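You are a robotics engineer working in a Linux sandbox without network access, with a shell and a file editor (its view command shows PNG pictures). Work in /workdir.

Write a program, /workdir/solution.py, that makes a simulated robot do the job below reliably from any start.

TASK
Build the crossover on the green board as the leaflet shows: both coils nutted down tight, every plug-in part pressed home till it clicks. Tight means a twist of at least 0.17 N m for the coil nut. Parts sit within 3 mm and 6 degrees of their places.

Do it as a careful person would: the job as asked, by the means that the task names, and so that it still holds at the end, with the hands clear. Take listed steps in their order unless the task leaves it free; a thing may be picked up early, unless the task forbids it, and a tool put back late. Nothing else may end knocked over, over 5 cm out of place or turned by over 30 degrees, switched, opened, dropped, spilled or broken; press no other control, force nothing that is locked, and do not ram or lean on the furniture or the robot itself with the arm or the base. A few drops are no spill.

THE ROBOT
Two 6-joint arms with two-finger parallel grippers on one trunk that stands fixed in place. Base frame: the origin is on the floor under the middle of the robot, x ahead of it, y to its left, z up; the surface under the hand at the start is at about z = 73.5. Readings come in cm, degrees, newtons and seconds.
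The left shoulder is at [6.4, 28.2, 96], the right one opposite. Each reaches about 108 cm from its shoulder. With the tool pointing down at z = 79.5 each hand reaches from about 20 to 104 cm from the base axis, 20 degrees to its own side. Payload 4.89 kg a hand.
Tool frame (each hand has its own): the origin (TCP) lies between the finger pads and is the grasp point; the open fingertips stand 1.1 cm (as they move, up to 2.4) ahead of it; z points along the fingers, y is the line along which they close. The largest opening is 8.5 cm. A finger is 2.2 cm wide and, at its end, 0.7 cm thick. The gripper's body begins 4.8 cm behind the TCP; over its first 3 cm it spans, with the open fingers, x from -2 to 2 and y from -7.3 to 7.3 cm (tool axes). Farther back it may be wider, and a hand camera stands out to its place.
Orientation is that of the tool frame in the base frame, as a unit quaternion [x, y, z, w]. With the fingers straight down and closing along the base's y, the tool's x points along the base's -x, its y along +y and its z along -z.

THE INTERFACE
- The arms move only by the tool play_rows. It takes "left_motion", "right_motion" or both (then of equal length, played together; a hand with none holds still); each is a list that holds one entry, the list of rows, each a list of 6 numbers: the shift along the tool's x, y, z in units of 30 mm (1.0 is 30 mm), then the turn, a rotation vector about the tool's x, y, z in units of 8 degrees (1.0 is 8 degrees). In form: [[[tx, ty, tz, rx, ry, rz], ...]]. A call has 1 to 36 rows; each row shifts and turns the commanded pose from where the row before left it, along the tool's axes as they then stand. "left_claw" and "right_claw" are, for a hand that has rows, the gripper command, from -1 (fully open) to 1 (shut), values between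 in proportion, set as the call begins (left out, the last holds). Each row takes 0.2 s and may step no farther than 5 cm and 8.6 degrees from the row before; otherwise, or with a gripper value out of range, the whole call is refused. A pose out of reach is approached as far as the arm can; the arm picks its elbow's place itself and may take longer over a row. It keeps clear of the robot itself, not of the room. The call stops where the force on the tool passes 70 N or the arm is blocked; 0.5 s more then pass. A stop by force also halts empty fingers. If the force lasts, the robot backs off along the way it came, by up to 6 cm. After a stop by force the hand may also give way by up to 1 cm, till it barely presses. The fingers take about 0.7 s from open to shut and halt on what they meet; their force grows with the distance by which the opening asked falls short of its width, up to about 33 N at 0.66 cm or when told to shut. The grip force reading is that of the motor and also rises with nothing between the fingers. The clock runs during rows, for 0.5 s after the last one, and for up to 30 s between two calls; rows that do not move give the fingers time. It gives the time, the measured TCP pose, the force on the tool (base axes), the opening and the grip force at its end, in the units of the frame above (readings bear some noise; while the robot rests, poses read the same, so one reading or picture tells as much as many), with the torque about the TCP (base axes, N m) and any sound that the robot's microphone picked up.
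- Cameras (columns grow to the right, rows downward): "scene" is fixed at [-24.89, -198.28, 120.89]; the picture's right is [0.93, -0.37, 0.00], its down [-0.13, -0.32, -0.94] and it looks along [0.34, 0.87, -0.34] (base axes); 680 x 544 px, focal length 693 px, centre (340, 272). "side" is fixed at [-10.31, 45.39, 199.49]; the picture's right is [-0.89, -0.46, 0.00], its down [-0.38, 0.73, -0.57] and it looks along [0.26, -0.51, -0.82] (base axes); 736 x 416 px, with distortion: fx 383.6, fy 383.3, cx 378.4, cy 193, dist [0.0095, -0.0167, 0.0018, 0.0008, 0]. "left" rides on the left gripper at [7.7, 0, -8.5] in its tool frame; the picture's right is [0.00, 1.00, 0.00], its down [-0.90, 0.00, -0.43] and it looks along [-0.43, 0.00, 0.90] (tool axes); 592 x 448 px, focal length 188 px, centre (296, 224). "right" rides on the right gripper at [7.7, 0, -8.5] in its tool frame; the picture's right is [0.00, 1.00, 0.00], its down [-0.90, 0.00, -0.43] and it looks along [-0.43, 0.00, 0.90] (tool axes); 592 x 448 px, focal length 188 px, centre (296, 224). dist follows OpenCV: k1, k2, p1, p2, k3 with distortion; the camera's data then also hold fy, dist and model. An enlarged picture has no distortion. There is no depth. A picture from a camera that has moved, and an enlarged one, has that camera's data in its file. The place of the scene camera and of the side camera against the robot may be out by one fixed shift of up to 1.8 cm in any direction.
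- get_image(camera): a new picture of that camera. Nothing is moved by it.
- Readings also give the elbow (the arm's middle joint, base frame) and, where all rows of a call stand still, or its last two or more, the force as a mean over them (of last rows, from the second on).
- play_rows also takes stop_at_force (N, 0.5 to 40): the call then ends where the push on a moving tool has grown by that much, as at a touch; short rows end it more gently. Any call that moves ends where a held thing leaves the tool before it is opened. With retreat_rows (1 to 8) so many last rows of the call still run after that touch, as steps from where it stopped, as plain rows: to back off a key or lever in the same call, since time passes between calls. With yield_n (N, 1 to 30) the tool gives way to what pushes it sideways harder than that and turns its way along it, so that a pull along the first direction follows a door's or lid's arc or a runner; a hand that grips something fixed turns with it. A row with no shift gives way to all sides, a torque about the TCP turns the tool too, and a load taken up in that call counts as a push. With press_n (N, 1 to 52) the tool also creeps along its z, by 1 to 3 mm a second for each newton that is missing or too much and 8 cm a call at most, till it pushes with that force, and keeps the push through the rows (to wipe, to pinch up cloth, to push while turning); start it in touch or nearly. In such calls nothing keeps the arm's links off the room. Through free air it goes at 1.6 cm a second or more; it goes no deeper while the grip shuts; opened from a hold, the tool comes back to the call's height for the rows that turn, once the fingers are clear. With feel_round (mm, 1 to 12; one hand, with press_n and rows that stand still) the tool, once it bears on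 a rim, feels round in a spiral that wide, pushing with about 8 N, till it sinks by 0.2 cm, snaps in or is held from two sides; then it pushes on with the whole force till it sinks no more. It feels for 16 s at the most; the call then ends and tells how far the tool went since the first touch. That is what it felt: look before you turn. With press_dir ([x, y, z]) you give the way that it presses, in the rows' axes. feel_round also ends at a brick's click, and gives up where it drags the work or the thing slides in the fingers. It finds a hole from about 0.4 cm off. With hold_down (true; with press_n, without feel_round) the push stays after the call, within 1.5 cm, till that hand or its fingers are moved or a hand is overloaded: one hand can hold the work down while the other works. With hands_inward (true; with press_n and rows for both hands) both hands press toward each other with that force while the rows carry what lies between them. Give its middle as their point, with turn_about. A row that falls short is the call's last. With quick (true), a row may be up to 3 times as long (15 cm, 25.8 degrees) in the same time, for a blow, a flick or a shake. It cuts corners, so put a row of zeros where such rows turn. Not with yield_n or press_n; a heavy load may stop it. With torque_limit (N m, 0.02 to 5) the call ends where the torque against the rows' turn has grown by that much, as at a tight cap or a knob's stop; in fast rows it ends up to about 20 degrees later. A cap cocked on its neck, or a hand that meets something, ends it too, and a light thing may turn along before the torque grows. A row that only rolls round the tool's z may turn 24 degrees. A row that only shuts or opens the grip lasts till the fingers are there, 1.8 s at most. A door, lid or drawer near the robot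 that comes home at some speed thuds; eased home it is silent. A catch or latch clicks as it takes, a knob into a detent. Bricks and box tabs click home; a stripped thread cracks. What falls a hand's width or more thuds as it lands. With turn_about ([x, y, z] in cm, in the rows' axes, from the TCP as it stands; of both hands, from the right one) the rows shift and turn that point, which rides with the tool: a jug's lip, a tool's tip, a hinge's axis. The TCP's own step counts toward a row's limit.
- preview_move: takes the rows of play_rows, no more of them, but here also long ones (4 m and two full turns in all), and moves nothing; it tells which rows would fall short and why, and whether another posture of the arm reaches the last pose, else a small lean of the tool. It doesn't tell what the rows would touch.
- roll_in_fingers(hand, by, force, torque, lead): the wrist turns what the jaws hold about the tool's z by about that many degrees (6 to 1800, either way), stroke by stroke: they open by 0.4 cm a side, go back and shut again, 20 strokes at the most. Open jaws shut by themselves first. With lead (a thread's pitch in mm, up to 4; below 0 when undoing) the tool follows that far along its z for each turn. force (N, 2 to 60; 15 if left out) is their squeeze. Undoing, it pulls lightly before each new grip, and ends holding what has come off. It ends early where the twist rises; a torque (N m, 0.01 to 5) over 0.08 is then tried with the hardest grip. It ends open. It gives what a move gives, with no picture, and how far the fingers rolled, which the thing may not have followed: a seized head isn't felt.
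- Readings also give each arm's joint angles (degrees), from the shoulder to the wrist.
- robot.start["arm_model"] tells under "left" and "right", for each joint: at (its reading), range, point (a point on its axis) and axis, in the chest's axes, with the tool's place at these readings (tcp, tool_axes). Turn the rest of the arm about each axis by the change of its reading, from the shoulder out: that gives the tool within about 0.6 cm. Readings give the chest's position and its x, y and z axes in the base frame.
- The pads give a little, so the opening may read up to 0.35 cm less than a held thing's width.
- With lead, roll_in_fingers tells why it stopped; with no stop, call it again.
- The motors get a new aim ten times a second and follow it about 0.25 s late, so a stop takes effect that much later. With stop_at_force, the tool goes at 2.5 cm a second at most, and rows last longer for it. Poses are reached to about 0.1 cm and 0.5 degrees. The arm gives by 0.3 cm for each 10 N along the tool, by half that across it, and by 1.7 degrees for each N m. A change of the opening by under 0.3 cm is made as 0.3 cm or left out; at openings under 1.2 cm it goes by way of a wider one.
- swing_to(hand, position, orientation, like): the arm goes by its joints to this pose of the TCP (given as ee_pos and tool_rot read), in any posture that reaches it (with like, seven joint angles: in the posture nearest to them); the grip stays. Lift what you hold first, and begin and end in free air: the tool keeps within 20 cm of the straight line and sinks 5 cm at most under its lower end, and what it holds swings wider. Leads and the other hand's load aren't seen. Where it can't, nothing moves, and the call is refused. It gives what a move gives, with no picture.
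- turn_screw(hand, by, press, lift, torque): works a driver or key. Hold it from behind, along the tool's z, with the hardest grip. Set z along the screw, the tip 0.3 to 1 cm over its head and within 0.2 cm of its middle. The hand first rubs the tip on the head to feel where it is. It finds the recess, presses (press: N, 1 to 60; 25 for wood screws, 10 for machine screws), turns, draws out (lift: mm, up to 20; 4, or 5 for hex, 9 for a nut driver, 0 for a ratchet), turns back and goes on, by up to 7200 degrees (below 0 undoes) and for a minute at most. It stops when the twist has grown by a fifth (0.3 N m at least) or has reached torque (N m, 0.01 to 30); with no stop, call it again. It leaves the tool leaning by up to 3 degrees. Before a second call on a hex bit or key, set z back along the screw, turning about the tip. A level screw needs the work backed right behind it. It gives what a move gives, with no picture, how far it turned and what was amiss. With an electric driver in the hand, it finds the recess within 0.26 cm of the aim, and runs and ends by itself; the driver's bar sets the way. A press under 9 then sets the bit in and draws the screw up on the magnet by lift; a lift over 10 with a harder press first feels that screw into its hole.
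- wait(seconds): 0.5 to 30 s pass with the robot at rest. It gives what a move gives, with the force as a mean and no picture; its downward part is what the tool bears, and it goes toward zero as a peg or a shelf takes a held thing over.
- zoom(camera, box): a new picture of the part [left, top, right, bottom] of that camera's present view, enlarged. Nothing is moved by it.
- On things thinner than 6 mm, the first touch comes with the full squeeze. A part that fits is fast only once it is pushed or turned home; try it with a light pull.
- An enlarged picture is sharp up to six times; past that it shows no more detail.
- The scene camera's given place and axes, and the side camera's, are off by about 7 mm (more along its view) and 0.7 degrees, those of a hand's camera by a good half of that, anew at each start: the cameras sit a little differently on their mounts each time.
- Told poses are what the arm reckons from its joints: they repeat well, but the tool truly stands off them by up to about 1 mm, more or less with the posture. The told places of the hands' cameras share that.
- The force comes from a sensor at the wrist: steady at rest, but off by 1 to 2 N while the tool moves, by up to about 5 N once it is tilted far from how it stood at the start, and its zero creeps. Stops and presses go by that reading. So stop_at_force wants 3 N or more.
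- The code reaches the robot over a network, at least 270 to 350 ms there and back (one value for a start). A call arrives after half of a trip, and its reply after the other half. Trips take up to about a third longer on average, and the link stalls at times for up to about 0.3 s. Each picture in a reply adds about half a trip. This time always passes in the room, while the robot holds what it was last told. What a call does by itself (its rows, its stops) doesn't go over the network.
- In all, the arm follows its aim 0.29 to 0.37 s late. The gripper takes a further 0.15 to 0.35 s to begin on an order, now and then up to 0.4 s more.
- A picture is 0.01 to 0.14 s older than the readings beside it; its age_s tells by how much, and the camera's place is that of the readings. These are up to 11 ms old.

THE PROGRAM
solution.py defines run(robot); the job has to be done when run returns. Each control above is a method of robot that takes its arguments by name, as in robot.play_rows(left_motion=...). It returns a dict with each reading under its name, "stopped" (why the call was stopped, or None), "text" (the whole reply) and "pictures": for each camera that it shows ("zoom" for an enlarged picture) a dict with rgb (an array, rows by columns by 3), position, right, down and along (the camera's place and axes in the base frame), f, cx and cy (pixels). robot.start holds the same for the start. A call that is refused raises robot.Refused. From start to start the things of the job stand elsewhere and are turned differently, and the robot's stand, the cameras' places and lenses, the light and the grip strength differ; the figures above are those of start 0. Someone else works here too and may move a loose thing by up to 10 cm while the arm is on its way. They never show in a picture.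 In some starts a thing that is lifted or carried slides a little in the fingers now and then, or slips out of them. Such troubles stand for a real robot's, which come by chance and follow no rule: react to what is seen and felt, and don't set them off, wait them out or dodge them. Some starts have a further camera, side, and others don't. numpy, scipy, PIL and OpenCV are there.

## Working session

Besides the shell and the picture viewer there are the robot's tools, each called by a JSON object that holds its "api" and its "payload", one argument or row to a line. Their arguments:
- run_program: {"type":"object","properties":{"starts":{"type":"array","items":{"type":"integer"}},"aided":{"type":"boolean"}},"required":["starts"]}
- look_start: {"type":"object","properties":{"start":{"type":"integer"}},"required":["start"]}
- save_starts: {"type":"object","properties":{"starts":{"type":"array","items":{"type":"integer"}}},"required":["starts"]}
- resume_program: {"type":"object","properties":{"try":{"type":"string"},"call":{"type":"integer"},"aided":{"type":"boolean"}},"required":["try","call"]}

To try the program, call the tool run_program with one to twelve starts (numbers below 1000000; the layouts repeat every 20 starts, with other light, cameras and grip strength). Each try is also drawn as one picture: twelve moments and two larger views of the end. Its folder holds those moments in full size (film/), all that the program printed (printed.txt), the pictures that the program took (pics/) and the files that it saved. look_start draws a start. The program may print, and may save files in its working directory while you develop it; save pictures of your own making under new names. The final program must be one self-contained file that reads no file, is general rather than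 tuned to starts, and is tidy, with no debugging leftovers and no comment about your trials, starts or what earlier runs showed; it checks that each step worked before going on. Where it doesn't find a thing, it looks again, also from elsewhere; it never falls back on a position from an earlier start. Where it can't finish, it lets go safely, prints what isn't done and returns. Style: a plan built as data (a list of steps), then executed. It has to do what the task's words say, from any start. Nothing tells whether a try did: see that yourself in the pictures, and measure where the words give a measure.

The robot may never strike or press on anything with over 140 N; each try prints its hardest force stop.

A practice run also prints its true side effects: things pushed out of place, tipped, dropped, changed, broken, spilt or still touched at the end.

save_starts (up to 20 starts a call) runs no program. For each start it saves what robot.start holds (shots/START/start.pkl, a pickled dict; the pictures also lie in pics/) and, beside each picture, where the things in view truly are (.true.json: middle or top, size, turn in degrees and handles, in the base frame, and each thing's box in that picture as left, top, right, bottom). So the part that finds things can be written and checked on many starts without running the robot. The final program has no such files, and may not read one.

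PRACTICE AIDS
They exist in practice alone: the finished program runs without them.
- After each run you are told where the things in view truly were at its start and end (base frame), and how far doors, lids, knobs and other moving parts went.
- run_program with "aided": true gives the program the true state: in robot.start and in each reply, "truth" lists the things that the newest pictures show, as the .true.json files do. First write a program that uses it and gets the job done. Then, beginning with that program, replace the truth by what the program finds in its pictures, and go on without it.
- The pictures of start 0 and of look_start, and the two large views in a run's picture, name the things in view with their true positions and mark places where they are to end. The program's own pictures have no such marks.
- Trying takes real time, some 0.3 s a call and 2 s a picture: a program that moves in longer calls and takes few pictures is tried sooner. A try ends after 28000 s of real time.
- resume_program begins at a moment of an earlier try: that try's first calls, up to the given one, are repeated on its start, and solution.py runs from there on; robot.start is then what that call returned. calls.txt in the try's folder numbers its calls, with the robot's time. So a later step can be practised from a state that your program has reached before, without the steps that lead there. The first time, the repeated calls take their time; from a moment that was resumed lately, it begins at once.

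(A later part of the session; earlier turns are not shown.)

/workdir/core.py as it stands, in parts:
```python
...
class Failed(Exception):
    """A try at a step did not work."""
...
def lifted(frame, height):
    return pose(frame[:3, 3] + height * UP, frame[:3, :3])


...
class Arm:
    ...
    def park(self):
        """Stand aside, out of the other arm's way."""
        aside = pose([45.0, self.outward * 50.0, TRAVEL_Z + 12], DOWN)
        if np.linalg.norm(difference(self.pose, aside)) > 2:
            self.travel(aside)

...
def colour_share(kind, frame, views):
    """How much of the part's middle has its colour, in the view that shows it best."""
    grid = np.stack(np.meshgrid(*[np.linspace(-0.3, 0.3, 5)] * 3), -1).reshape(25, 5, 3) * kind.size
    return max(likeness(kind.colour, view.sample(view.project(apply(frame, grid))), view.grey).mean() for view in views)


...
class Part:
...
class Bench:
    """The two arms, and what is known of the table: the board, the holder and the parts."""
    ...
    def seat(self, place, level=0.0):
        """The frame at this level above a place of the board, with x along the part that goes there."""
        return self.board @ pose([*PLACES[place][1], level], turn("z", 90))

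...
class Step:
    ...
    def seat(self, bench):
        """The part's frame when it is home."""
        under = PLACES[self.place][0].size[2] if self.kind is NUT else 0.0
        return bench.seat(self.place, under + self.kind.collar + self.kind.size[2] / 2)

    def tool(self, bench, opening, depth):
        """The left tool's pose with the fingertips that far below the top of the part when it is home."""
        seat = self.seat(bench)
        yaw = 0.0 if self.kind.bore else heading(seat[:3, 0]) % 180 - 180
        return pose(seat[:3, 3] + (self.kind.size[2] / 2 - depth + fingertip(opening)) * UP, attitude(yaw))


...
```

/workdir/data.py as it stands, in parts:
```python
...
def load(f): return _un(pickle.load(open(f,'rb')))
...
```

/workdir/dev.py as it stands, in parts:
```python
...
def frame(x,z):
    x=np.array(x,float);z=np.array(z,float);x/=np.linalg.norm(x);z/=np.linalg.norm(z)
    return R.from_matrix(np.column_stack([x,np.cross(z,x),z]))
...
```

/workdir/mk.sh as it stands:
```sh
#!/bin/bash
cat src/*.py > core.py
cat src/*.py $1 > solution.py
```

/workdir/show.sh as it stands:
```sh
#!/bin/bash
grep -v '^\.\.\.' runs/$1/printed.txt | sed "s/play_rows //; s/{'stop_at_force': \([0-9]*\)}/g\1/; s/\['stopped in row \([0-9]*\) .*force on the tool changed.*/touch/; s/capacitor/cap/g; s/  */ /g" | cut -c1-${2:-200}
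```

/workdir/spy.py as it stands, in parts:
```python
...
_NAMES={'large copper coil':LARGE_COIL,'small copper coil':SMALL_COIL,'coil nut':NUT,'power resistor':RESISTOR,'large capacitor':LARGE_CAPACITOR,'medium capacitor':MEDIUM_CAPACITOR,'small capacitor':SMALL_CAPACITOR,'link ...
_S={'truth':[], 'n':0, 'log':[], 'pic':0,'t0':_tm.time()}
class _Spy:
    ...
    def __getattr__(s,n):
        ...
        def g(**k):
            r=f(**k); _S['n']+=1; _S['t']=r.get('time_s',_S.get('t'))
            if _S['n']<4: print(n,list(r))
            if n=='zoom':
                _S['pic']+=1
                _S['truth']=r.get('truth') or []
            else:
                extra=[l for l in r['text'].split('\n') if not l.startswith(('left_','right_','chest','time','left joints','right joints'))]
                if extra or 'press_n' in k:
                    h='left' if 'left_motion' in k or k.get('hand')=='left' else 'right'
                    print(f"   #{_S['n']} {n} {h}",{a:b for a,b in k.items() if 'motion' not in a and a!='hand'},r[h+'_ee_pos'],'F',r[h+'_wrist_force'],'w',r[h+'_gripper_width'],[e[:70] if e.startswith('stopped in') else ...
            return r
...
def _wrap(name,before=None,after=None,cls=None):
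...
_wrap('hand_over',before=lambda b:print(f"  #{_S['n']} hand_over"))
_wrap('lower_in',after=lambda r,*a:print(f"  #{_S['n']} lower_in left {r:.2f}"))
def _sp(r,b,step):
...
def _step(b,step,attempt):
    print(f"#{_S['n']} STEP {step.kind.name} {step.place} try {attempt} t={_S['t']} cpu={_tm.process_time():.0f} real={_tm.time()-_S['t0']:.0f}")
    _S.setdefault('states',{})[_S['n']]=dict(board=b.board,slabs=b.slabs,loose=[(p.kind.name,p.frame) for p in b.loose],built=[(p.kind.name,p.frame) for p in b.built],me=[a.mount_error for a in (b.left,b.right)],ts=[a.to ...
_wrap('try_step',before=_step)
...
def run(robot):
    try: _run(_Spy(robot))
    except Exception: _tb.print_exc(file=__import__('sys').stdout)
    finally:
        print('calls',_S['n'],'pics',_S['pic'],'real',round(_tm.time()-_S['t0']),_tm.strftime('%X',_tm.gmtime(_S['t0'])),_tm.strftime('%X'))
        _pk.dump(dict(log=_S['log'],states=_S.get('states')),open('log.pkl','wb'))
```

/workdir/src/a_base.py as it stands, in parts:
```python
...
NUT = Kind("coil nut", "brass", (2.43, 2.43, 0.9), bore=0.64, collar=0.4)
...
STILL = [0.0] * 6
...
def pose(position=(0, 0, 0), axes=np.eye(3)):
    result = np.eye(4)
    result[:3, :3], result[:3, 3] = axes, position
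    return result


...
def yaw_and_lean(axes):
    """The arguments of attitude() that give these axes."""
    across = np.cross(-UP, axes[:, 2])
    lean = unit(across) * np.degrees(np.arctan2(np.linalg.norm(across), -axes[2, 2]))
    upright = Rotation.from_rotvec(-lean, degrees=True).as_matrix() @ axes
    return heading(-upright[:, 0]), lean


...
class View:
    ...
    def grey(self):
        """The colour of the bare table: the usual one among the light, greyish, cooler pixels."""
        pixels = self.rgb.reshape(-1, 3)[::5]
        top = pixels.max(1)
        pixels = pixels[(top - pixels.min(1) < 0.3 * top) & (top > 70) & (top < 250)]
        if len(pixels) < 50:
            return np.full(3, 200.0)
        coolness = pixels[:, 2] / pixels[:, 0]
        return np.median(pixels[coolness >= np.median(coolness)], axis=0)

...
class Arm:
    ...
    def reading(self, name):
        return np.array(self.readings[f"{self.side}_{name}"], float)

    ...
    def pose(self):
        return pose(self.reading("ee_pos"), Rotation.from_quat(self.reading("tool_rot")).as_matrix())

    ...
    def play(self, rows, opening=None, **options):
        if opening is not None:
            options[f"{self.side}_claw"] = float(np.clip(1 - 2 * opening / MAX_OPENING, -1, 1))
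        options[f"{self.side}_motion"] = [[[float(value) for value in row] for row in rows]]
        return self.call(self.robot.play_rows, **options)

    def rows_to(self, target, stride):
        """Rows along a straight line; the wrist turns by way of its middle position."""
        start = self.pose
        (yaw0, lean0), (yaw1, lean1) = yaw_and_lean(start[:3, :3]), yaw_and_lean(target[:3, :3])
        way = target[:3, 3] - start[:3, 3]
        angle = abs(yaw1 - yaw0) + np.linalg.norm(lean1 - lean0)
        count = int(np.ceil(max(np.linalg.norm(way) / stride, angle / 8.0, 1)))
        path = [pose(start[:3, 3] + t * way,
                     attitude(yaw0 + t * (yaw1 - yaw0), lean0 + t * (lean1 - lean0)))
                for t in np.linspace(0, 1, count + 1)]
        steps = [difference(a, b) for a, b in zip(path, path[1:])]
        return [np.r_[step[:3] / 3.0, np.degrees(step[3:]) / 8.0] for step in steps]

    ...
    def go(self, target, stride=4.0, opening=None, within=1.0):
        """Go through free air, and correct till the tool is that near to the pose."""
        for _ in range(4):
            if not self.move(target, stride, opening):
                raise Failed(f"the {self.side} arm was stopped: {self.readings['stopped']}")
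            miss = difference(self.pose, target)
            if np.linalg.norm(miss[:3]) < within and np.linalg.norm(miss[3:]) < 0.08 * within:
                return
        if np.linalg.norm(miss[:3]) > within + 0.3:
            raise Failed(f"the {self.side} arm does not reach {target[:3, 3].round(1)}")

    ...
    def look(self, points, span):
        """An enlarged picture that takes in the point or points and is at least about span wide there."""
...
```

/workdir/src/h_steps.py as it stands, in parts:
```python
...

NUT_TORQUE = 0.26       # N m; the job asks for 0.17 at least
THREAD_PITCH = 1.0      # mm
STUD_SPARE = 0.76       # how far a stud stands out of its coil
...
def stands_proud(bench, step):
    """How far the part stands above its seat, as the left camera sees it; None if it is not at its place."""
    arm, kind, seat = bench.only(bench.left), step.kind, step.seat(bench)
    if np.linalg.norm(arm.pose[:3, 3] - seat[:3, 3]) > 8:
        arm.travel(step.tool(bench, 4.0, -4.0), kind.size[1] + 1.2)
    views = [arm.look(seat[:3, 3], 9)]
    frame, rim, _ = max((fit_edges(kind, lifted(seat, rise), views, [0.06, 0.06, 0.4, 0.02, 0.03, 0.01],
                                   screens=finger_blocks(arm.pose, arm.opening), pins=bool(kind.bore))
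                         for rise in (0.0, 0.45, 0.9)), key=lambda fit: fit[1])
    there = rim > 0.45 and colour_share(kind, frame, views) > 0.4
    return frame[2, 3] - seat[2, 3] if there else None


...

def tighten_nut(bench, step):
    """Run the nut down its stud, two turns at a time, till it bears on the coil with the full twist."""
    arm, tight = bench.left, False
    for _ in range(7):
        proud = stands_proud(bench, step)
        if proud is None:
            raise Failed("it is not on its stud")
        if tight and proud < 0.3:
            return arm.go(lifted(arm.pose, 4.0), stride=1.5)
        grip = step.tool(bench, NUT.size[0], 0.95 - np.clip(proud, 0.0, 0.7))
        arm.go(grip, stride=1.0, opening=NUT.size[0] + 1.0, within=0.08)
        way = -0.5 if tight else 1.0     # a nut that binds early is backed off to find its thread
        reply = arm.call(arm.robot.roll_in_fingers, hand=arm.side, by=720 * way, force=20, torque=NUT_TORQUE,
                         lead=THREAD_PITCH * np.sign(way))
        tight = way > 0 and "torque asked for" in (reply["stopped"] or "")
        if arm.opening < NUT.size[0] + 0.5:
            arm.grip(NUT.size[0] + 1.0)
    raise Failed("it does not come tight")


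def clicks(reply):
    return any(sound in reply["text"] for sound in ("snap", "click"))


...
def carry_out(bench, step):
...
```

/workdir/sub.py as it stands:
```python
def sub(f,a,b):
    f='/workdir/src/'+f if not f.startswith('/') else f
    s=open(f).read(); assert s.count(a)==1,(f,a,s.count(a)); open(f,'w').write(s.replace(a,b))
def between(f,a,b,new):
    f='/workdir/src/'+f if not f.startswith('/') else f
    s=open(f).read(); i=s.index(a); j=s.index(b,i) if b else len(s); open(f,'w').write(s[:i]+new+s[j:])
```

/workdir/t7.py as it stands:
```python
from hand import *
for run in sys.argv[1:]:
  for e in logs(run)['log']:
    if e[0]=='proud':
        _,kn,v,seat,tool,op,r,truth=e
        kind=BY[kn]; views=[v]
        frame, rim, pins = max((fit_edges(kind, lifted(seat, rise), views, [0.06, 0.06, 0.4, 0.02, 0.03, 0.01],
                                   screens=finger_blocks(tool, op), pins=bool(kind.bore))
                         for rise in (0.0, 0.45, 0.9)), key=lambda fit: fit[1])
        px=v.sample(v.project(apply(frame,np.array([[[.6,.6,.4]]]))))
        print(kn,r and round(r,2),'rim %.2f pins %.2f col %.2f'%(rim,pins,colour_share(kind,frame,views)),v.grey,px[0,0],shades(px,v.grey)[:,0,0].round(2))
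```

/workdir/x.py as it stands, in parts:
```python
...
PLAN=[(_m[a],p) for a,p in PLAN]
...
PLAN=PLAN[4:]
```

```bash
cd /workdir && cat sub.py && python - <<'E'
from sub import *
sub('a_base.py','''        pixels = pixels[(top - pixels.min(1) < 0.3 * top) & (top > 70) & (top < 250)]
''','''        greenish = pixels @ [-0.5, 1, -0.5] > 0.07 * top
        pixels = pixels[(top - pixels.min(1) < 0.3 * top) & (top > 70) & (top < 250) & ~greenish]
''')
sub('a_base.py','''        way = target[:3, 3] - start[:3, 3]
''','''        joints = self.reading("joint angles")
        yaw0 += 360 * round((joints[-1] - joints[0] - yaw0) / 360)    # the wrist may be wound past half a turn
        way = target[:3, 3] - start[:3, 3]
''')
sub('a_base.py','''            if np.linalg.norm(miss[:3]) < within and np.linalg.norm(miss[3:]) < 0.08 * within:
                return
        if np.linalg.norm(miss[:3]) > within + 0.3:
''','''            if np.linalg.norm(miss[:3]) < within and np.linalg.norm(miss[3:]) < max(0.08 * within, 0.012):
                return
        if np.linalg.norm(miss[:3]) > within + 0.3:
''')
E
cat > mkres.py <<'E'
"""python mkres.py RUN CALL BODY.py -> x.py : resume shim; BODY defines resumed(bench)"""
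import pickle,sys,base64,zlib,numpy as np
run,call,body=sys.argv[1],int(sys.argv[2]),sys.argv[3]
n=int(run.split('start')[1])
S=pickle.load(open(f'runs/{run}/log.pkl','rb'))['states']
key=max(k for k in S if k<=call); st=S[key]
import os
if 'start' in st: start=st['start']
else:
    start=pickle.load(open(f'shots/{n}/start.pkl','rb'))
    start={k:v for k,v in start.items() if k not in('truth','text')}
    start['pictures']={s:{k:(v if k!='rgb' else np.zeros(np.shape(v),np.uint8)) for k,v in start['pictures'][s].items()} for s in('left','right')}
blob=base64.b64encode(zlib.compress(pickle.dumps((start,st)))).decode()
open('x.py','w').write(open('spy.py').read()+f'''
import base64 as _b, zlib as _z
_START,_ST=_pk.loads(_z.decompress(_b.b64decode("{blob}")))
_BY={{k.name:k for k in _NAMES.values()}}
def _bench(robot):
    robot.start=_START
    b=Bench(robot); _S['n']={call}
    b.left.readings.update(robot.wait(seconds=0.5))
    b.board=_ST['board']; b.slabs=_ST['slabs']
    b.loose=[Part(_BY[k],f) for k,f in _ST['loose']]; b.built=[Part(_BY[k],f) for k,f in _ST['built']]
    for a,m in zip(b.arms,_ST['me']): a.mount_error=m
    return b
def _run(robot): resumed(_bench(robot))
'''+open(body).read())
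print('state of call',key,'built',[k for k,_ in st['built']])
E
python - <<'E'
s=open('spy.py').read()
s=s.replace("=dict(board=b.board,","=dict(start=_S.get('start'),board=b.board,")
s=s.replace("    try: _run(_Spy(robot))","""    if 'arm_model' in robot.start:
        _S['start']={k:v for k,v in robot.start.items() if k not in('truth','text')}
        _S['start']['pictures']={s:{k:(v if k!='rgb' else np.zeros(np.shape(v),np.uint8)) for k,v in robot.start['pictures'][s].items()} for s in('left','right')}
    try: _run(_Spy(robot))""")
s=s.replace("            if _S['n']<4: print(n,list(r))\n","")
open('spy.py','w').write(s)
E
cat > e_torque.py <<'E'
def _nut(b):
    b.left.look(PLAN[2].seat(b)[:3,3],9)
    t=min([t for t in _S['truth'] if t['name']=='coil nut'],key=lambda t:abs(t['centre'][1]-11.3)+abs(t['centre'][0]-65.7))
    return t['yaw'],t['centre']
def resumed(b):
    arm=b.left; step=PLAN[2]
    print('joints',arm.reading('joint angles'),'yaw',yaw_and_lean(arm.pose[:3,:3]),_nut(b))
    grip=step.tool(b,NUT.size[0],0.85)
    arm.go(grip,stride=1.0,opening=3.43,within=0.08)
    print('joints',arm.reading('joint angles'),'T',arm.reading('torque'))
    t0=arm.robot.wait(seconds=1)['left_torque']; print('t0',t0)
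    arm.grip(0); print('shut',arm.opening,arm.reading('torque'),arm.reading('wrist_force'),_nut(b))
    for i in range(32):
        r=arm.play([[0,0,0,0,0,0.5],STILL,STILL])
        T=arm.reading('torque')
        print(i,'yaw %.1f'%yaw_and_lean(arm.pose[:3,:3])[0],'T',r['left_torque'],'F',r['left_wrist_force'],'w',arm.opening,_nut(b) if i%2 else '')
        if abs(T[2]-t0[2])>0.42 or 'crack' in r['text']: break
    print(r['text'])
    print(arm.robot.wait(seconds=2)['left_torque'])
    arm.grip(3.43); print(_nut(b),arm.reading('torque'))
    arm.go(grip,stride=1.0,opening=3.43,within=0.08)
    for tq in (0.2,0.26,0.3):
        r=arm.call(arm.robot.roll_in_fingers,hand='left',by=720,force=20,torque=tq,lead=1.0); print(tq,_nut(b),arm.reading('joint angles'))
    print(r['text'])
E
python mkres.py 012_start3 176 e_torque.py && ./mk.sh x.py && python -c "import solution" && python t7.py 012_start3 | cut -c1-70
```

```text
def sub(f,a,b):
    f='/workdir/src/'+f if not f.startswith('/') else f
    s=open(f).read(); assert s.count(a)==1,(f,a,s.count(a)); open(f,'w').write(s.replace(a,b))
def between(f,a,b,new):
    f='/workdir/src/'+f if not f.startswith('/') else f
    s=open(f).read(); i=s.index(a); j=s.index(b,i) if b else len(s); open(f,'w').write(s[:i]+new+s[j:])
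state of call 148 built ['large coil', 'small coil']
large coil 0.0 rim 0.93 pins 0.59 col 0.92 [161. 164. 155.] [20.34961 
small coil 0.0 rim 0.90 pins 0.57 col 0.90 [146. 149. 138.] [21.682617
coil nut 0.62 rim 0.96 pins 0.99 col 0.92 [163. 166. 156.] [119.140625
coil nut 0.45 rim 0.95 pins 0.99 col 0.93 [150. 153. 144.] [114.25586 
coil nut 0.26 rim 0.95 pins 0.99 col 0.93 [153. 156. 147.] [117.125   
coil nut 0.07 rim 0.94 pins 0.99 col 0.94 [148. 151. 142.] [105.29297 
coil nut 0.03 rim 0.93 pins 1.00 col 0.89 [166. 169. 160.] [187.15625 
coil nut None rim 0.96 pins 0.96 col 0.91 [146. 150. 142.] [217.8711  
coil nut 0.07 rim 0.95 pins 0.88 col 0.96 [153. 157. 148.] [137.02148 
coil nut 0.09 rim 0.96 pins 0.87 col 0.96 [161. 165. 155.] [141.51562 
coil nut 0.04 rim 0.89 pins 1.00 col 0.87 [150. 153. 145.] [175.64648 
coil nut None rim 0.94 pins 0.94 col 0.87 [155. 158. 150.] [249.41016 
coil nut 0.08 rim 0.94 pins 0.88 col 0.96 [152. 156. 147.] [134.82031 
coil nut 0.09 rim 0.94 pins 0.88 col 0.96 [148. 151. 142.] [129.75    
coil nut 0.06 rim 0.95 pins 0.95 col 0.93 [160. 164. 154.] [115.65625 
coil nut 0.07 rim 0.95 pins 0.87 col 0.95 [145. 148. 140.] [128.75    
coil nut 0.62 rim 0.96 pins 0.99 col 0.88 [147. 151. 142.] [105.25   7
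coil nut 0.45 rim 0.96 pins 0.99 col 0.89 [174. 177. 166.] [137.54688 
coil nut 0.49 rim 0.95 pins 0.98 col 0.93 [145. 147. 137.] [110.30859 
coil nut 0.49 rim 0.95 pins 0.98 col 0.92 [146. 147. 137.] [108.981445
```

{"api": "resume_program", "payload": {
  "try": "012_start3",
  "call": 176,
  "aided": true
}}

```text
start 3: the program crashed; ended at 470 s after 0 calls; force stops 0; side effects: none; picture: runs/013_start3/film.png
truly, at the start (base frame, cm): large copper coil middle [50.2, 19.4, 74.9], turned -73.0 degrees; small copper coil middle [52.6, 36.8, 74.5], turned 82.0 degrees; large capacitor middle [45.2, -8.8, 74.7], turned 31.0 degrees; medium capacitor middle [60.3, -16.1, 75.5], turned -164.0 degrees; small capacitor middle [45.9, -33.8, 74.2], turned -36.0 degrees; power resistor middle [45.6, -18.4, 74.1], turned 75.0 degrees; power resistor middle [72.3, -33.4, 74.1], turned -115.0 degrees; link plug middle [73.2, -9.2, 74.1], turned -5.0 degrees; link plug middle [51.1, -19.0, 74.1], turned 7.0 degrees; coil nut middle [69.8, 32.6, 74.1], turned -82.0 degrees; coil nut middle [51.4, 10.3, 74.1], turned -85.0 degrees; diffuser chart middle [91.1, 23.0, 86.8], turned 90.0 degrees
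truly, at the end (base frame, cm): large copper coil middle [65.7, 11.3, 76.5], turned -73.0 degrees; small copper coil middle [65.9, -8.0, 76.1], turned 82.0 degrees; large capacitor middle [45.2, -8.8, 74.7], turned 31.0 degrees; medium capacitor middle [60.3, -16.1, 75.5], turned -164.0 degrees; small capacitor middle [45.9, -33.8, 74.2], turned -36.0 degrees; power resistor middle [45.6, -18.4, 74.1], turned 75.0 degrees; power resistor middle [72.3, -33.4, 74.1], turned -115.0 degrees; link plug middle [73.2, -9.2, 74.1], turned -5.0 degrees; link plug middle [51.1, -19.0, 74.1], turned 7.0 degrees; coil nut middle [65.7, 11.3, 78.6], turned -68.0 degrees; coil nut middle [51.4, 10.3, 74.1], turned -85.0 degrees; diffuser chart middle [91.1, 23.0, 86.8], turned 90.0 degrees; leaflet middle [87.3, -21.3, 86.8], turned -93.0 degrees; control knob middle [68.5, 53.5, 74.3], turned -90.0 degrees; control knob middle [62.5, 53.5, 74.3], turned -90.0 degrees
Traceback (most recent call last):
  File "solution.py", line 1408, in run
    _S['start']['pictures']={s:{k:(v if k!='rgb' else np.zeros(np.shape(v),np.uint8)) for k,v in robot.start['pictures'][s].items()} for s in('left','right')}
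                                                                                                 ~~~~~~~~~~~~~~~~~~~~~~~^^^
KeyError: 'left'
```

```bash
cd /workdir && sed -i "s/    if 'arm_model' in robot.start:/    if {'left','right'}<=set(robot.start.get('pictures',{})):/" spy.py && python mkres.py 012_start3 176 e_torque.py && ./mk.sh x.py
```

```text
state of call 148 built ['large coil', 'small coil']
```

{"api": "resume_program", "payload": {
  "try": "012_start3",
  "call": 176,
  "aided": true
}}

```text
start 3: the program ran to its end; ended at 589 s after 66 calls; force stops 0; side effects: none; picture: runs/014_start3/film.png
truly, at the start (base frame, cm): large copper coil middle [50.2, 19.4, 74.9], turned -73.0 degrees; small copper coil middle [52.6, 36.8, 74.5], turned 82.0 degrees; large capacitor middle [45.2, -8.8, 74.7], turned 31.0 degrees; medium capacitor middle [60.3, -16.1, 75.5], turned -164.0 degrees; small capacitor middle [45.9, -33.8, 74.2], turned -36.0 degrees; power resistor middle [45.6, -18.4, 74.1], turned 75.0 degrees; power resistor middle [72.3, -33.4, 74.1], turned -115.0 degrees; link plug middle [73.2, -9.2, 74.1], turned -5.0 degrees; link plug middle [51.1, -19.0, 74.1], turned 7.0 degrees; coil nut middle [69.8, 32.6, 74.1], turned -82.0 degrees; coil nut middle [51.4, 10.3, 74.1], turned -85.0 degrees; diffuser chart middle [91.1, 23.0, 86.8], turned 90.0 degrees
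truly, at the end (base frame, cm): large copper coil middle [65.7, 11.3, 76.5], turned -73.0 degrees; small copper coil middle [65.9, -8.0, 76.1], turned 82.0 degrees; large capacitor middle [45.2, -8.8, 74.7], turned 31.0 degrees; medium capacitor middle [60.3, -16.1, 75.5], turned -164.0 degrees; small capacitor middle [45.9, -33.8, 74.2], turned -36.0 degrees; power resistor middle [45.6, -18.4, 74.1], turned 75.0 degrees; power resistor middle [72.3, -33.4, 74.1], turned -115.0 degrees; link plug middle [73.2, -9.2, 74.1], turned -5.0 degrees; link plug middle [51.1, -19.0, 74.1], turned 7.0 degrees; coil nut middle [65.7, 11.3, 78.5], turned -118.0 degrees; coil nut middle [51.4, 10.3, 74.1], turned -85.0 degrees; diffuser chart middle [91.1, 23.0, 86.8], turned 90.0 degrees; leaflet middle [87.3, -21.3, 86.8], turned -93.0 degrees; control knob middle [62.5, 53.5, 74.3], turned -90.0 degrees
joint angles: [15.7, 37.1, 0.0, 92.3, 129.3, 90.2, -112.3]
left_elbow: [30.5, 34.39, 129.9]
right_ee_pos: [45.04, -50.08, 98.46]
right_tool_rot: [-0.003, 1.0, 0.002, 0.001]
right_wrist_force: [0.7, 0.9, 0.7]
right_mean force: [0.68, 0.67, 0.69]
right_torque: [-0.12, 0.1, 0.0]
right_gripper_width: 8.51
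right_grasp_force: 0.0
right_joint angles: [-31.5, -11.8, 0.0, 124.2, 112.3, 89.7, -31.8]
right_elbow: [-1.1, -36.78, 137.61]
left joints allow a turn about the tool's z of: [60.0, -280.0]
chest position: [0.02, 0.01, 95.99]
chest axes: [[1.0, 0.0, -0.0001], [0.0, 1.0, 0.0], [0.0001, 0.0, 1.0]]
[0.14, 0.0, 0.0]
(-118.0, [65.7, 11.3, 78.5]) [0.13 0.   0.02]
   #237 roll_in_fingers left {'by': 720, 'force': 20, 'torque': 0.2, 'lead': 1.0} [65.66, 11.3, 80.74] F [-0.3, -1.0, 0.2] w 3.63 ['fingers rolled: 1.0', 'strokes: 2', 'stopped: the twist at the wrist rose to the torque asked for']
0.2 (-118.0, [65.7, 11.3, 78.5]) [ 15.7  37.    0.   92.7 129.6  89.9  10.4]
   #239 roll_in_fingers left {'by': 720, 'force': 20, 'torque': 0.26, 'lead': 1.0} [65.67, 11.3, 80.74] F [0.1, -0.3, 0.0] w 3.55 ['fingers rolled: 0.0', 'strokes: 2', 'stopped: the twist at the wrist rose to the torque asked for']
0.26 (-118.0, [65.7, 11.3, 78.5]) [ 15.7  37.    0.   92.7 129.6  89.9   9.2]
   #241 roll_in_fingers left {'by': 720, 'force': 20, 'torque': 0.3, 'lead': 1.0} [65.67, 11.3, 80.75] F [0.3, -0.2, 0.1] w 3.55 ['fingers rolled: 0.0', 'strokes: 2', 'stopped: the twist at the wrist rose to the torque asked for']
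0.3 (-118.0, [65.7, 11.3, 78.5]) [ 15.7  37.    0.   92.7 129.6  89.9   8.5]
time_s: 588.6
left_ee_pos: [65.67, 11.3, 80.75]
left_tool_rot: [0.063, 0.998, -0.001, 0.0]
left_wrist_force: [0.3, -0.2, 0.1]
left_mean force: [0.25, -0.03, 0.06]
left_torque: [0.03, 0.05, 0.01]
left_gripper_width: 3.55
left_grasp_force: 0.1
left_joint angles: [15.7, 37.0, 0.0, 92.7, 129.6, 89.9, 8.5]
left_elbow: [30.41, 34.4, 129.98]
right_ee_pos: [45.03, -50.08, 98.46]
right_tool_rot: [-0.003, 1.0, 0.002, 0.001]
right_wrist_force: [0.9, 0.7, 0.8]
right_mean force: [0.8, 0.72, 0.79]
right_torque: [-0.08, 0.12, 0.0]
right_gripper_width: 8.51
right_grasp_force: 0.1
right_joint angles: [-31.5, -11.8, 0.0, 124.2, 112.3, 89.7, -31.8]
right_elbow: [-1.1, -36.78, 137.61]
chest position: [0.01, 0.01, 95.99]
chest axes: [[1.0, 0.0, 0.0], [0.0, 1.0, 0.0], [0.0, 0.0, 1.0]]
fingers rolled: 0.0
strokes: 2
stopped: the twist at the wrist rose to the torque asked for
calls 242 pics 22 real 190 10:56:43 10:59:53
```

```bash
cd /workdir && head -60 runs/014_start3/printed.txt | cut -c1-200
```

```text
joints [ 16.   37.3   0.   92.  128.8  90.7  15.8] yaw (-0.22918281247557204, array([ 0.8 ,  0.23, -0.  ])) (-68.0, [65.7, 11.3, 78.6])
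joints [ 15.7  37.    0.   92.7 129.8  90.   15.5] T [0.12 0.   0.01]
t0 [0.11, 0.0, 0.01]
shut 2.33 [ 0.08 -0.05  0.  ] [ 0.4 -0.7  1.1] (-68.0, [65.7, 11.3, 78.6])
0 yaw -4.4 T [0.1, 0.09, 0.03] F [0.6, -0.7, -0.3] w 2.33 
1 yaw -8.1 T [0.16, 0.01, 0.02] F [-0.2, -0.4, 0.0] w 2.33 (-76.0, [65.7, 11.3, 78.5])
2 yaw -12.1 T [0.08, 0.01, 0.06] F [-0.2, -0.7, 0.1] w 2.33 
3 yaw -16.2 T [0.02, 0.0, 0.04] F [-0.2, -0.2, 0.3] w 2.33 (-84.0, [65.7, 11.3, 78.5])
4 yaw -19.9 T [0.09, -0.02, 0.06] F [-0.3, -0.7, -0.3] w 2.33 
5 yaw -24.1 T [0.0, -0.12, 0.1] F [-0.8, -1.5, -0.6] w 2.33 (-92.0, [65.7, 11.3, 78.5])
6 yaw -28.1 T [-0.04, 0.07, 0.17] F [-0.1, 0.7, 0.3] w 2.33 
7 yaw -32.2 T [0.22, -0.07, 0.09] F [1.0, -0.9, -0.1] w 2.33 (-99.0, [65.7, 11.3, 78.5])
8 yaw -35.7 T [0.09, 0.02, 0.22] F [-0.1, 0.2, -0.2] w 2.33 
9 yaw -39.9 T [0.01, 0.12, 0.27] F [-0.4, -0.8, 0.9] w 2.33 (-106.0, [65.7, 11.3, 78.5])
10 yaw -43.7 T [0.01, 0.07, 0.32] F [1.9, -1.0, 0.2] w 2.33 
11 yaw -47.6 T [0.02, 0.05, 0.4] F [1.9, -1.2, -0.1] w 2.37 (-113.0, [65.7, 11.3, 78.5])
12 yaw -51.7 T [0.04, 0.18, 0.36] F [-0.6, -0.3, 1.2] w 2.37 
13 yaw -55.8 T [0.09, -0.16, 0.28] F [-0.8, -0.6, -0.4] w 2.41 (-115.0, [65.7, 11.3, 78.5])
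14 yaw -59.6 T [0.0, 0.18, 0.25] F [-0.3, -0.1, 0.8] w 2.44 
15 yaw -63.8 T [0.1, -0.06, 0.22] F [-0.5, -0.5, 0.4] w 2.48 (-116.0, [65.7, 11.3, 78.5])
16 yaw -67.8 T [0.01, 0.13, 0.23] F [1.2, -0.8, -0.2] w 2.48 
17 yaw -72.0 T [0.07, 0.01, 0.22] F [1.3, -1.4, 0.7] w 2.48 (-116.0, [65.7, 11.3, 78.5])
18 yaw -76.1 T [-0.09, 0.14, 0.11] F [0.1, 0.2, -0.1] w 2.48 
19 yaw -80.0 T [0.07, 0.09, 0.06] F [-0.6, -0.5, 0.6] w 2.48 (-116.0, [65.7, 11.3, 78.5])
20 yaw -84.1 T [-0.05, 0.11, 0.05] F [0.6, 0.1, 0.4] w 2.44 
21 yaw -88.2 T [0.05, -0.09, -0.04] F [0.0, -0.1, 0.8] w 2.41 (-116.0, [65.7, 11.3, 78.5])
22 yaw -92.1 T [0.03, 0.07, 0.09] F [0.6, -0.5, 0.0] w 2.33 
23 yaw -95.7 T [0.01, -0.12, 0.29] F [0.8, -0.4, -0.2] w 2.33 (-116.0, [65.7, 11.3, 78.5])
24 yaw -99.7 T [0.0, -0.14, 0.33] F [0.4, -0.6, 0.1] w 2.41 
25 yaw -103.5 T [-0.01, 0.0, 0.38] F [-1.8, 0.4, 1.4] w 2.44 (-117.0, [65.7, 11.3, 78.5])
26 yaw -107.8 T [-0.01, -0.07, 0.33] F [-1.4, 0.1, 1.2] w 2.44 
27 yaw -111.8 T [-0.01, -0.21, 0.2] F [0.4, -0.4, 0.4] w 2.48 (-118.0, [65.7, 11.3, 78.5])
28 yaw -116.1 T [0.14, 0.07, 0.2] F [1.0, 2.6, 0.7] w 2.48 
29 yaw -120.1 T [0.07, -0.06, 0.18] F [-1.7, 0.2, 2.0] w 2.48 (-118.0, [65.7, 11.3, 78.5])
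30 yaw -124.3 T [0.06, 0.2, 0.05] F [0.3, 0.2, 0.3] w 2.48 
31 yaw -128.0 T [0.11, 0.05, 0.09] F [-1.2, -0.4, -0.1] w 2.44 (-118.0, [65.7, 11.3, 78.5])
time_s: 539.2
left_ee_pos: [65.74, 11.31, 80.7]
left_tool_rot: [0.899, 0.438, 0.0, -0.003]
left_wrist_force: [-1.2, -0.4, -0.1]
left_mean force: [-0.23, -0.7, 0.07]
left_torque: [0.11, 0.05, 0.09]
left_gripper_width: 2.44
left_grasp_force: 29.7
left_joint angles: [15.7, 37.1, 0.0, 92.3, 129.3, 90.2, -112.3]
left_elbow: [30.5, 34.39, 129.9]
right_ee_pos: [45.04, -50.08, 98.46]
right_tool_rot: [-0.003, 1.0, 0.002, 0.001]
right_wrist_force: [0.7, 0.9, 0.7]
right_mean force: [0.68, 0.67, 0.69]
right_torque: [-0.12, 0.1, 0.0]
right_gripper_width: 8.51
right_grasp_force: 0.0
right_joint angles: [-31.5, -11.8, 0.0, 124.2, 112.3, 89.7, -31.8]
right_elbow: [-1.1, -36.78, 137.61]
left joints allow a turn about the tool's z of: [60.0, -280.0]
chest position: [0.02, 0.01, 95.99]
chest axes: [[1.0, 0.0, -0.0001], [0.0, 1.0, 0.0], [0.0001, 0.0, 1.0]]
[0.14, 0.0, 0.0]
(-118.0, [65.7, 11.3, 78.5]) [0.13 0.   0.02]
```

```bash
cd /workdir
python - <<'E'
from sub import *
between('h_steps.py','def tighten_nut','def clicks','''def nip_up(arm):
    """Shut on the nut and turn it a little at a time; returns the twist that it bore twice running."""
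    zero = arm.reading("torque")[2]
    arm.grip(0)
    last = borne = 0.0
    for _ in range(14):
        arm.play([[0, 0, 0, 0, 0, 0.5], STILL, STILL])
        twist = arm.reading("torque")[2] - zero
        last, borne = twist, max(borne, min(twist, last))
        if borne > NUT_TORQUE:
            break
    return borne


def tighten_nut(bench, step):
    """Run the nut down its stud, two turns at a time, then tighten it on the coil."""
    arm, stiff = bench.left, False
    opening = NUT.size[0] + 1.0
    for _ in range(9):
        proud = stands_proud(bench, step)
        if proud is None:
            raise Failed("it is not on its stud")
        arm.go(step.tool(bench, NUT.size[0], 0.95 - np.clip(proud, 0.1, 0.7)), stride=1.0, opening=opening, within=0.08)
        if stiff and proud < 0.3:
            tight = nip_up(arm) > LEAST_NUT_TORQUE
            arm.grip(opening)
            if tight:
                return arm.go(lifted(arm.pose, 4.0), stride=1.5)
            stiff = False
        else:
            way = -1 if stiff else 1    # a nut that binds early is backed off to find its thread
            reply = arm.call(arm.robot.roll_in_fingers, hand=arm.side, by=-360 if stiff else 720, force=20,
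                             torque=LEAST_NUT_TORQUE, lead=way * THREAD_PITCH)
            stiff = not stiff and "twist" in (reply["stopped"] or "")
            if arm.opening < opening - 0.5:
                arm.grip(opening)
    raise Failed("it does not come tight")


''')
sub('h_steps.py','''NUT_TORQUE = 0.26       # N m; the job asks for 0.17 at least
''','''NUT_TORQUE, LEAST_NUT_TORQUE = 0.25, 0.21   # N m; the job asks for 0.17
''')
sub('h_steps.py','''    there = rim > 0.45 and colour_share(kind, frame, views) > 0.4
''','''    there = rim > 0.75 or (rim > 0.45 and colour_share(kind, frame, views) > 0.4)
''')
s=open('spy.py').read()
s=s.replace("_wrap('lower_in'","_wrap('nip_up',after=lambda r,a:print(f\"  #{_S['n']} nip_up {r:.2f} yaw {yaw_and_lean(a.pose[:3,:3])[0]:.0f}\"))\n_wrap('lower_in'")
open('spy.py','w').write(s)
E
cat > e_rest.py <<'E'
def resumed(b):
    b.loose=[p for p in b.loose if not(p.kind is NUT and p.frame[1,3]>30)]
    tighten_nut(b,PLAN[2]); print('proud',stands_proud(b,PLAN[2]),[t['yaw'] for t in _S['truth'] if t['name']=='coil nut'])
    b.built.append(Part(NUT,PLAN[2].seat(b)))
    for s in PLAN[3:]: carry_out(b,s)
    b.right.park(); b.left.park()
E
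python mkres.py 012_start3 176 e_rest.py && ./mk.sh x.py && python -c "import solution"
```

```text
state of call 148 built ['large coil', 'small coil']
```

{"api": "resume_program", "payload": {
  "try": "012_start3",
  "call": 176,
  "aided": true
}}

```text
start 3: the program ran to its end; ended at 838 s after 137 calls; force stops 0; side effects: xo resistor0 is still touched; picture: runs/015_start3/film.png
truly, at the start (base frame, cm): large copper coil middle [50.2, 19.4, 74.9], turned -73.0 degrees; small copper coil middle [52.6, 36.8, 74.5], turned 82.0 degrees; large capacitor middle [45.2, -8.8, 74.7], turned 31.0 degrees; medium capacitor middle [60.3, -16.1, 75.5], turned -164.0 degrees; small capacitor middle [45.9, -33.8, 74.2], turned -36.0 degrees; power resistor middle [45.6, -18.4, 74.1], turned 75.0 degrees; power resistor middle [72.3, -33.4, 74.1], turned -115.0 degrees; link plug middle [73.2, -9.2, 74.1], turned -5.0 degrees; link plug middle [51.1, -19.0, 74.1], turned 7.0 degrees; coil nut middle [69.8, 32.6, 74.1], turned -82.0 degrees; coil nut middle [51.4, 10.3, 74.1], turned -85.0 degrees; diffuser chart middle [91.1, 23.0, 86.8], turned 90.0 degrees
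truly, at the end (base frame, cm): large copper coil middle [65.7, 11.3, 76.5], turned -73.0 degrees; small copper coil middle [65.9, -8.0, 76.1], turned 82.0 degrees; large capacitor middle [45.2, -8.8, 74.7], turned 31.0 degrees; medium capacitor middle [60.3, -16.1, 75.5], turned -164.0 degrees; small capacitor middle [45.9, -33.8, 74.2], turned -36.0 degrees; power resistor middle [52.5, -0.8, 90.0], turned 180.0 degrees; power resistor middle [72.3, -33.4, 74.1], turned -115.0 degrees; link plug middle [73.2, -9.2, 74.1], turned -5.0 degrees; link plug middle [51.1, -19.0, 74.1], turned 7.0 degrees; coil nut middle [65.7, 11.3, 78.5], turned -112.0 degrees; coil nut middle [65.9, -8.0, 77.7], turned -117.0 degrees; leaflet middle [87.3, -21.3, 86.8], turned -93.0 degrees
6 at its end (1 is at the shoulder); short by 1.0 cm and 7.0 degrees)']
   #306 play_rows right {} [50.58, -22.64, 93.85] F [1.3, -0.8, 1.1] w 6.29 ['right hand out of reach, approached as far as the arm can: row 1 (row 1: joint 6 at its end (1 is at the shoulder); short by 1.0 cm and 7.0 degrees)']
   #307 play_rows right {} [50.54, -22.56, 93.85] F [1.5, -0.9, 0.7] w 6.29 ['right hand out of reach, approached as far as the arm can: row 1 (row 1: joint 6 at its end (1 is at the shoulder); short by 1.0 cm and 7.0 degrees)']
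  #307 lower_in FAILED: the right arm does not reach [ 45.  -50.   98.5]
  #307 try_step FAILED: the right arm does not reach [ 45.  -50.   98.5]
The resistor for R1: the right arm does not reach [ 45.  -50.   98.5].
#308 STEP resistor R1 try 7 t=832.5 cpu=2 real=425
   #309 play_rows right {} [50.54, -22.56, 93.86] F [1.5, -0.7, 0.9] w 6.29 ['right hand out of reach, approached as far as the arm can: row 1 (row 1: joint 6 at its end (1 is at the shoulder); short by 1.0 cm and 7.0 degrees)']
   #310 play_rows right {} [50.54, -22.56, 93.86] F [1.3, -1.1, 0.8] w 6.29 ['right hand out of reach, approached as far as the arm can: row 1 (row 1: joint 6 at its end (1 is at the shoulder); short by 1.0 cm and 7.0 degrees)']
   #311 play_rows right {} [50.54, -22.56, 93.86] F [1.2, -0.8, 0.9] w 6.29 ['right hand out of reach, approached as far as the arm can: row 1 (row 1: joint 6 at its end (1 is at the shoulder); short by 1.0 cm and 7.0 degrees)']
   #312 play_rows right {} [50.49, -22.44, 93.87] F [1.3, -0.9, 0.9] w 6.29 ['right hand out of reach, approached as far as the arm can: row 1 (row 1: joint 6 at its end (1 is at the shoulder); short by 1.0 cm and 7.0 degrees)']
  #312 lower_in FAILED: the right arm does not reach [ 45.  -50.   98.5]
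  #312 try_step FAILED: the right arm does not reach [ 45.  -50.   98.5]
The resistor for R1: the right arm does not reach [ 45.  -50.   98.5].
Traceback (most recent call last):
  File "solution.py", line 1429, in run
    try: _run(_Spy(robot))
         ~~~~^^^^^^^^^^^^^
  File "solution.py", line 1446, in _run
    def _run(robot): resumed(_bench(robot))
                     ~~~~~~~^^^^^^^^^^^^^^^
  File "solution.py", line 1451, in resumed
    for s in PLAN[3:]: carry_out(b,s)
                       ~~~~~~~~~^^^^^
  File "solution.py", line 1330, in carry_out
    raise Failed(f"{TRIES} tries at one step failed")
<run_path>.Failed: 8 tries at one step failed
calls 313 pics 14 real 432 11:01:43 11:08:55
```

```bash
cd /workdir && ./show.sh 015_start3 230 | head -48
```

```text
 #178 proud 0.07 err [-0. 0.01 -0.04] yaw 0 tilt 0/0
 #182 roll_in_fingers left {'by': 720, 'force': 20, 'torque': 0.21, 'lead': 1.0} [65.69, 11.31, 80.76] F [-0.1, -0.6, 0.5] w 3.51 ['fingers rolled: 19.0', 'strokes: 2', 'stopped: the twist at the wrist rose to the torque asked for
 #183 proud 0.04 err [-0. 0.01 0.06] yaw 0 tilt 0/0
 #197 nip_up 0.26 yaw -47
 #200 proud 0.08 err [-0. 0.01 0.06] yaw 0 tilt 0/0
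proud 0.07791027238729953 [-112.0, -85.0]
#200 STEP coil nut L2 try 0 t=516.2 cpu=1 real=64
 #200 pick left coil nut [51.42 10.34 74.35] w 2.43 open 3.6 yaw/lean 0.0 [-0. -0. 0.]
 #212 in hand left views 1 rim 0.94 at [0.08 0.05 1.8 ] before err [-0.02 -0.01 0.01] yaw 0 tilt 0/1 | fit err [-0.05 0.04 0.05] yaw 0 tilt 0/1
 #214 left {'stop_at_force': 4.5} [65.96, -8.02, 80.4] F [-0.3, -0.5, 0.3] w 2.48 touch
 #214 lower_in left 0.60
 #216 proud 0.67 err [ 0.01 0.01 -0.54] yaw 0 tilt 0/0
 #218 roll_in_fingers left {'by': 720, 'force': 20, 'torque': 0.21, 'lead': 1.0} [65.86, -8.02, 80.36] F [0.1, -0.1, 0.1] w 3.77 ['fingers rolled: 720.0', 'strokes: 5']
 #219 proud 0.44 err [ 0.01 0.01 -0.34] yaw 0 tilt 0/0
 #222 roll_in_fingers left {'by': 720, 'force': 20, 'torque': 0.21, 'lead': 1.0} [65.87, -8.04, 80.15] F [0.1, -0.1, 0.4] w 3.77 ['fingers rolled: 720.0', 'strokes: 5']
 #223 proud 0.26 err [ 0.01 0.01 -0.14] yaw 0 tilt 0/0
 #227 roll_in_fingers left {'by': 720, 'force': 20, 'torque': 0.21, 'lead': 1.0} [65.89, -7.98, 80.0] F [-0.1, -0.1, -0.1] w 3.77 ['fingers rolled: 720.0', 'strokes: 5']
 #228 proud 0.04 err [0.01 0.01 0.06] yaw 0 tilt 0/0
 #230 roll_in_fingers left {'by': 720, 'force': 20, 'torque': 0.21, 'lead': 1.0} [65.92, -8.0, 80.01] F [-0.3, -0.1, 0.2] w 3.74 ['fingers rolled: 40.0', 'strokes: 2', 'stopped: the twist at the wrist rose to the torque asked for'
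 #231 proud 0.04 err [0.01 0.01 0.06] yaw 0 tilt 0/0
 #246 nip_up 0.33 yaw -51
 #249 proud 0.07 err [0.01 0.01 0.06] yaw 0 tilt 0/0
#249 STEP resistor R1 try 0 t=740.8 cpu=1 real=317
 #249 pick right resistor [ 46.11 -18.58 74.11] w 5.2 open 6.4 yaw/lean -15.0 [ 0. 0. -0.]
 #259 hand_over
 #264 in hand right views 2 rim 0.88 at [-0.65 -0.01 1.61] before err [ 0.02 -0.02 0.03] yaw -0 tilt 45/45 | fit err [ 0.03 -0. -0.01] yaw -0 tilt 43/45
 #271 right {} [50.47, -23.54, 93.46] F [1.5, -1.5, 0.9] w 6.29 ['right hand out of reach, approached as far as the arm can: row 12 (row 12: joint 6 at its end (1 is at the shoulder); short by 1.0 cm and 7.0 degrees)']
 #272 right {} [50.5, -23.32, 93.58] F [1.2, -1.1, 1.0] w 6.29 ['right hand out of reach, approached as far as the arm can: row 1 (row 1: joint 6 at its end (1 is at the shoulder); short by 0.7 cm and 6.0 degrees)']
 #273 right {} [50.49, -23.3, 93.56] F [1.4, -1.3, 0.8] w 6.29 ['right hand out of reach, approached as far as the arm can: row 1 (row 1: joint 6 at its end (1 is at the shoulder); short by 1.0 cm and 7.0 degrees)']
 #274 right {} [50.5, -23.29, 93.58] F [1.2, -1.2, 0.6] w 6.29 ['right hand out of reach, approached as far as the arm can: row 1 (row 1: joint 6 at its end (1 is at the shoulder); short by 1.0 cm and 7.0 degrees)']
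 #275 right {} [50.5, -23.3, 93.58] F [1.1, -1.4, 0.7] w 6.29 ['right hand out of reach, approached as far as the arm can: row 1 (row 1: joint 6 at its end (1 is at the shoulder); short by 1.0 cm and 7.0 degrees)']
 #275 lower_in FAILED: the right arm does not reach [ 45. -50. 98.5]
 #275 try_step FAILED: the right arm does not reach [ 45. -50. 98.5]
The resistor for R1: the right arm does not reach [ 45. -50. 98.5].
#277 STEP resistor R1 try 1 t=795.0 cpu=2 real=373
 #278 right {} [50.6, -23.25, 93.57] F [1.7, -1.4, 1.2] w 6.29 ['right hand out of reach, approached as far as the arm can: row 1 (row 1: joint 6 at its end (1 is at the shoulder); short by 1.0 cm and 7.0 degrees)']
 #279 right {} [50.56, -23.16, 93.56] F [1.1, -1.4, 1.0] w 6.29 ['right hand out of reach, approached as far as the arm can: row 1 (row 1: joint 6 at its end (1 is at the shoulder); short by 1.0 cm and 7.0 degrees)']
 #280 right {} [50.56, -23.15, 93.57] F [1.4, -1.8, 0.8] w 6.29 ['right hand out of reach, approached as far as the arm can: row 1 (row 1: joint 6 at its end (1 is at the shoulder); short by 1.0 cm and 7.0 degrees)']
 #281 right {} [50.57, -23.16, 93.57] F [1.3, -1.6, 0.9] w 6.29 ['right hand out of reach, approached as far as the arm can: row 1 (row 1: joint 6 at its end (1 is at the shoulder); short by 1.0 cm and 7.0 degrees)']
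 #281 lower_in FAILED: the right arm does not reach [ 45. -50. 98.5]
 #281 try_step FAILED: the right arm does not reach [ 45. -50. 98.5]
The resistor for R1: the right arm does not reach [ 45. -50. 98.5].
#283 STEP resistor R1 try 2 t=803.1 cpu=2 real=386
 #283 put_down left
 #284 right {} [50.55, -23.15, 93.58] F [1.3, -1.2, 0.9] w 6.29 ['right hand out of reach, approached as far as the arm can: row 1 (row 1: joint 6 at its end (1 is at the shoulder); short by 1.0 cm and 7.0 degrees)']
 #285 right {} [50.54, -23.07, 93.61] F [1.3, -1.8, 0.7] w 6.29 ['right hand out of reach, approached as far as the arm can: row 1 (row 1: joint 6 at its end (1 is at the shoulder); short by 1.0 cm and 7.0 degrees)']
 #286 right {} [50.54, -23.07, 93.61] F [0.8, -1.5, 0.9] w 6.29 ['right hand out of reach, approached as far as the arm can: row 1 (row 1: joint 6 at its end (1 is at the shoulder); short by 1.0 cm and 7.0 degrees)']
 #287 right {} [50.54, -23.07, 93.61] F [1.0, -1.5, 1.1] w 6.29 ['right hand out of reach, approached as far as the arm can: row 1 (row 1: joint 6 at its end (1 is at the shoulder); short by 1.0 cm and 7.0 degrees)']
```

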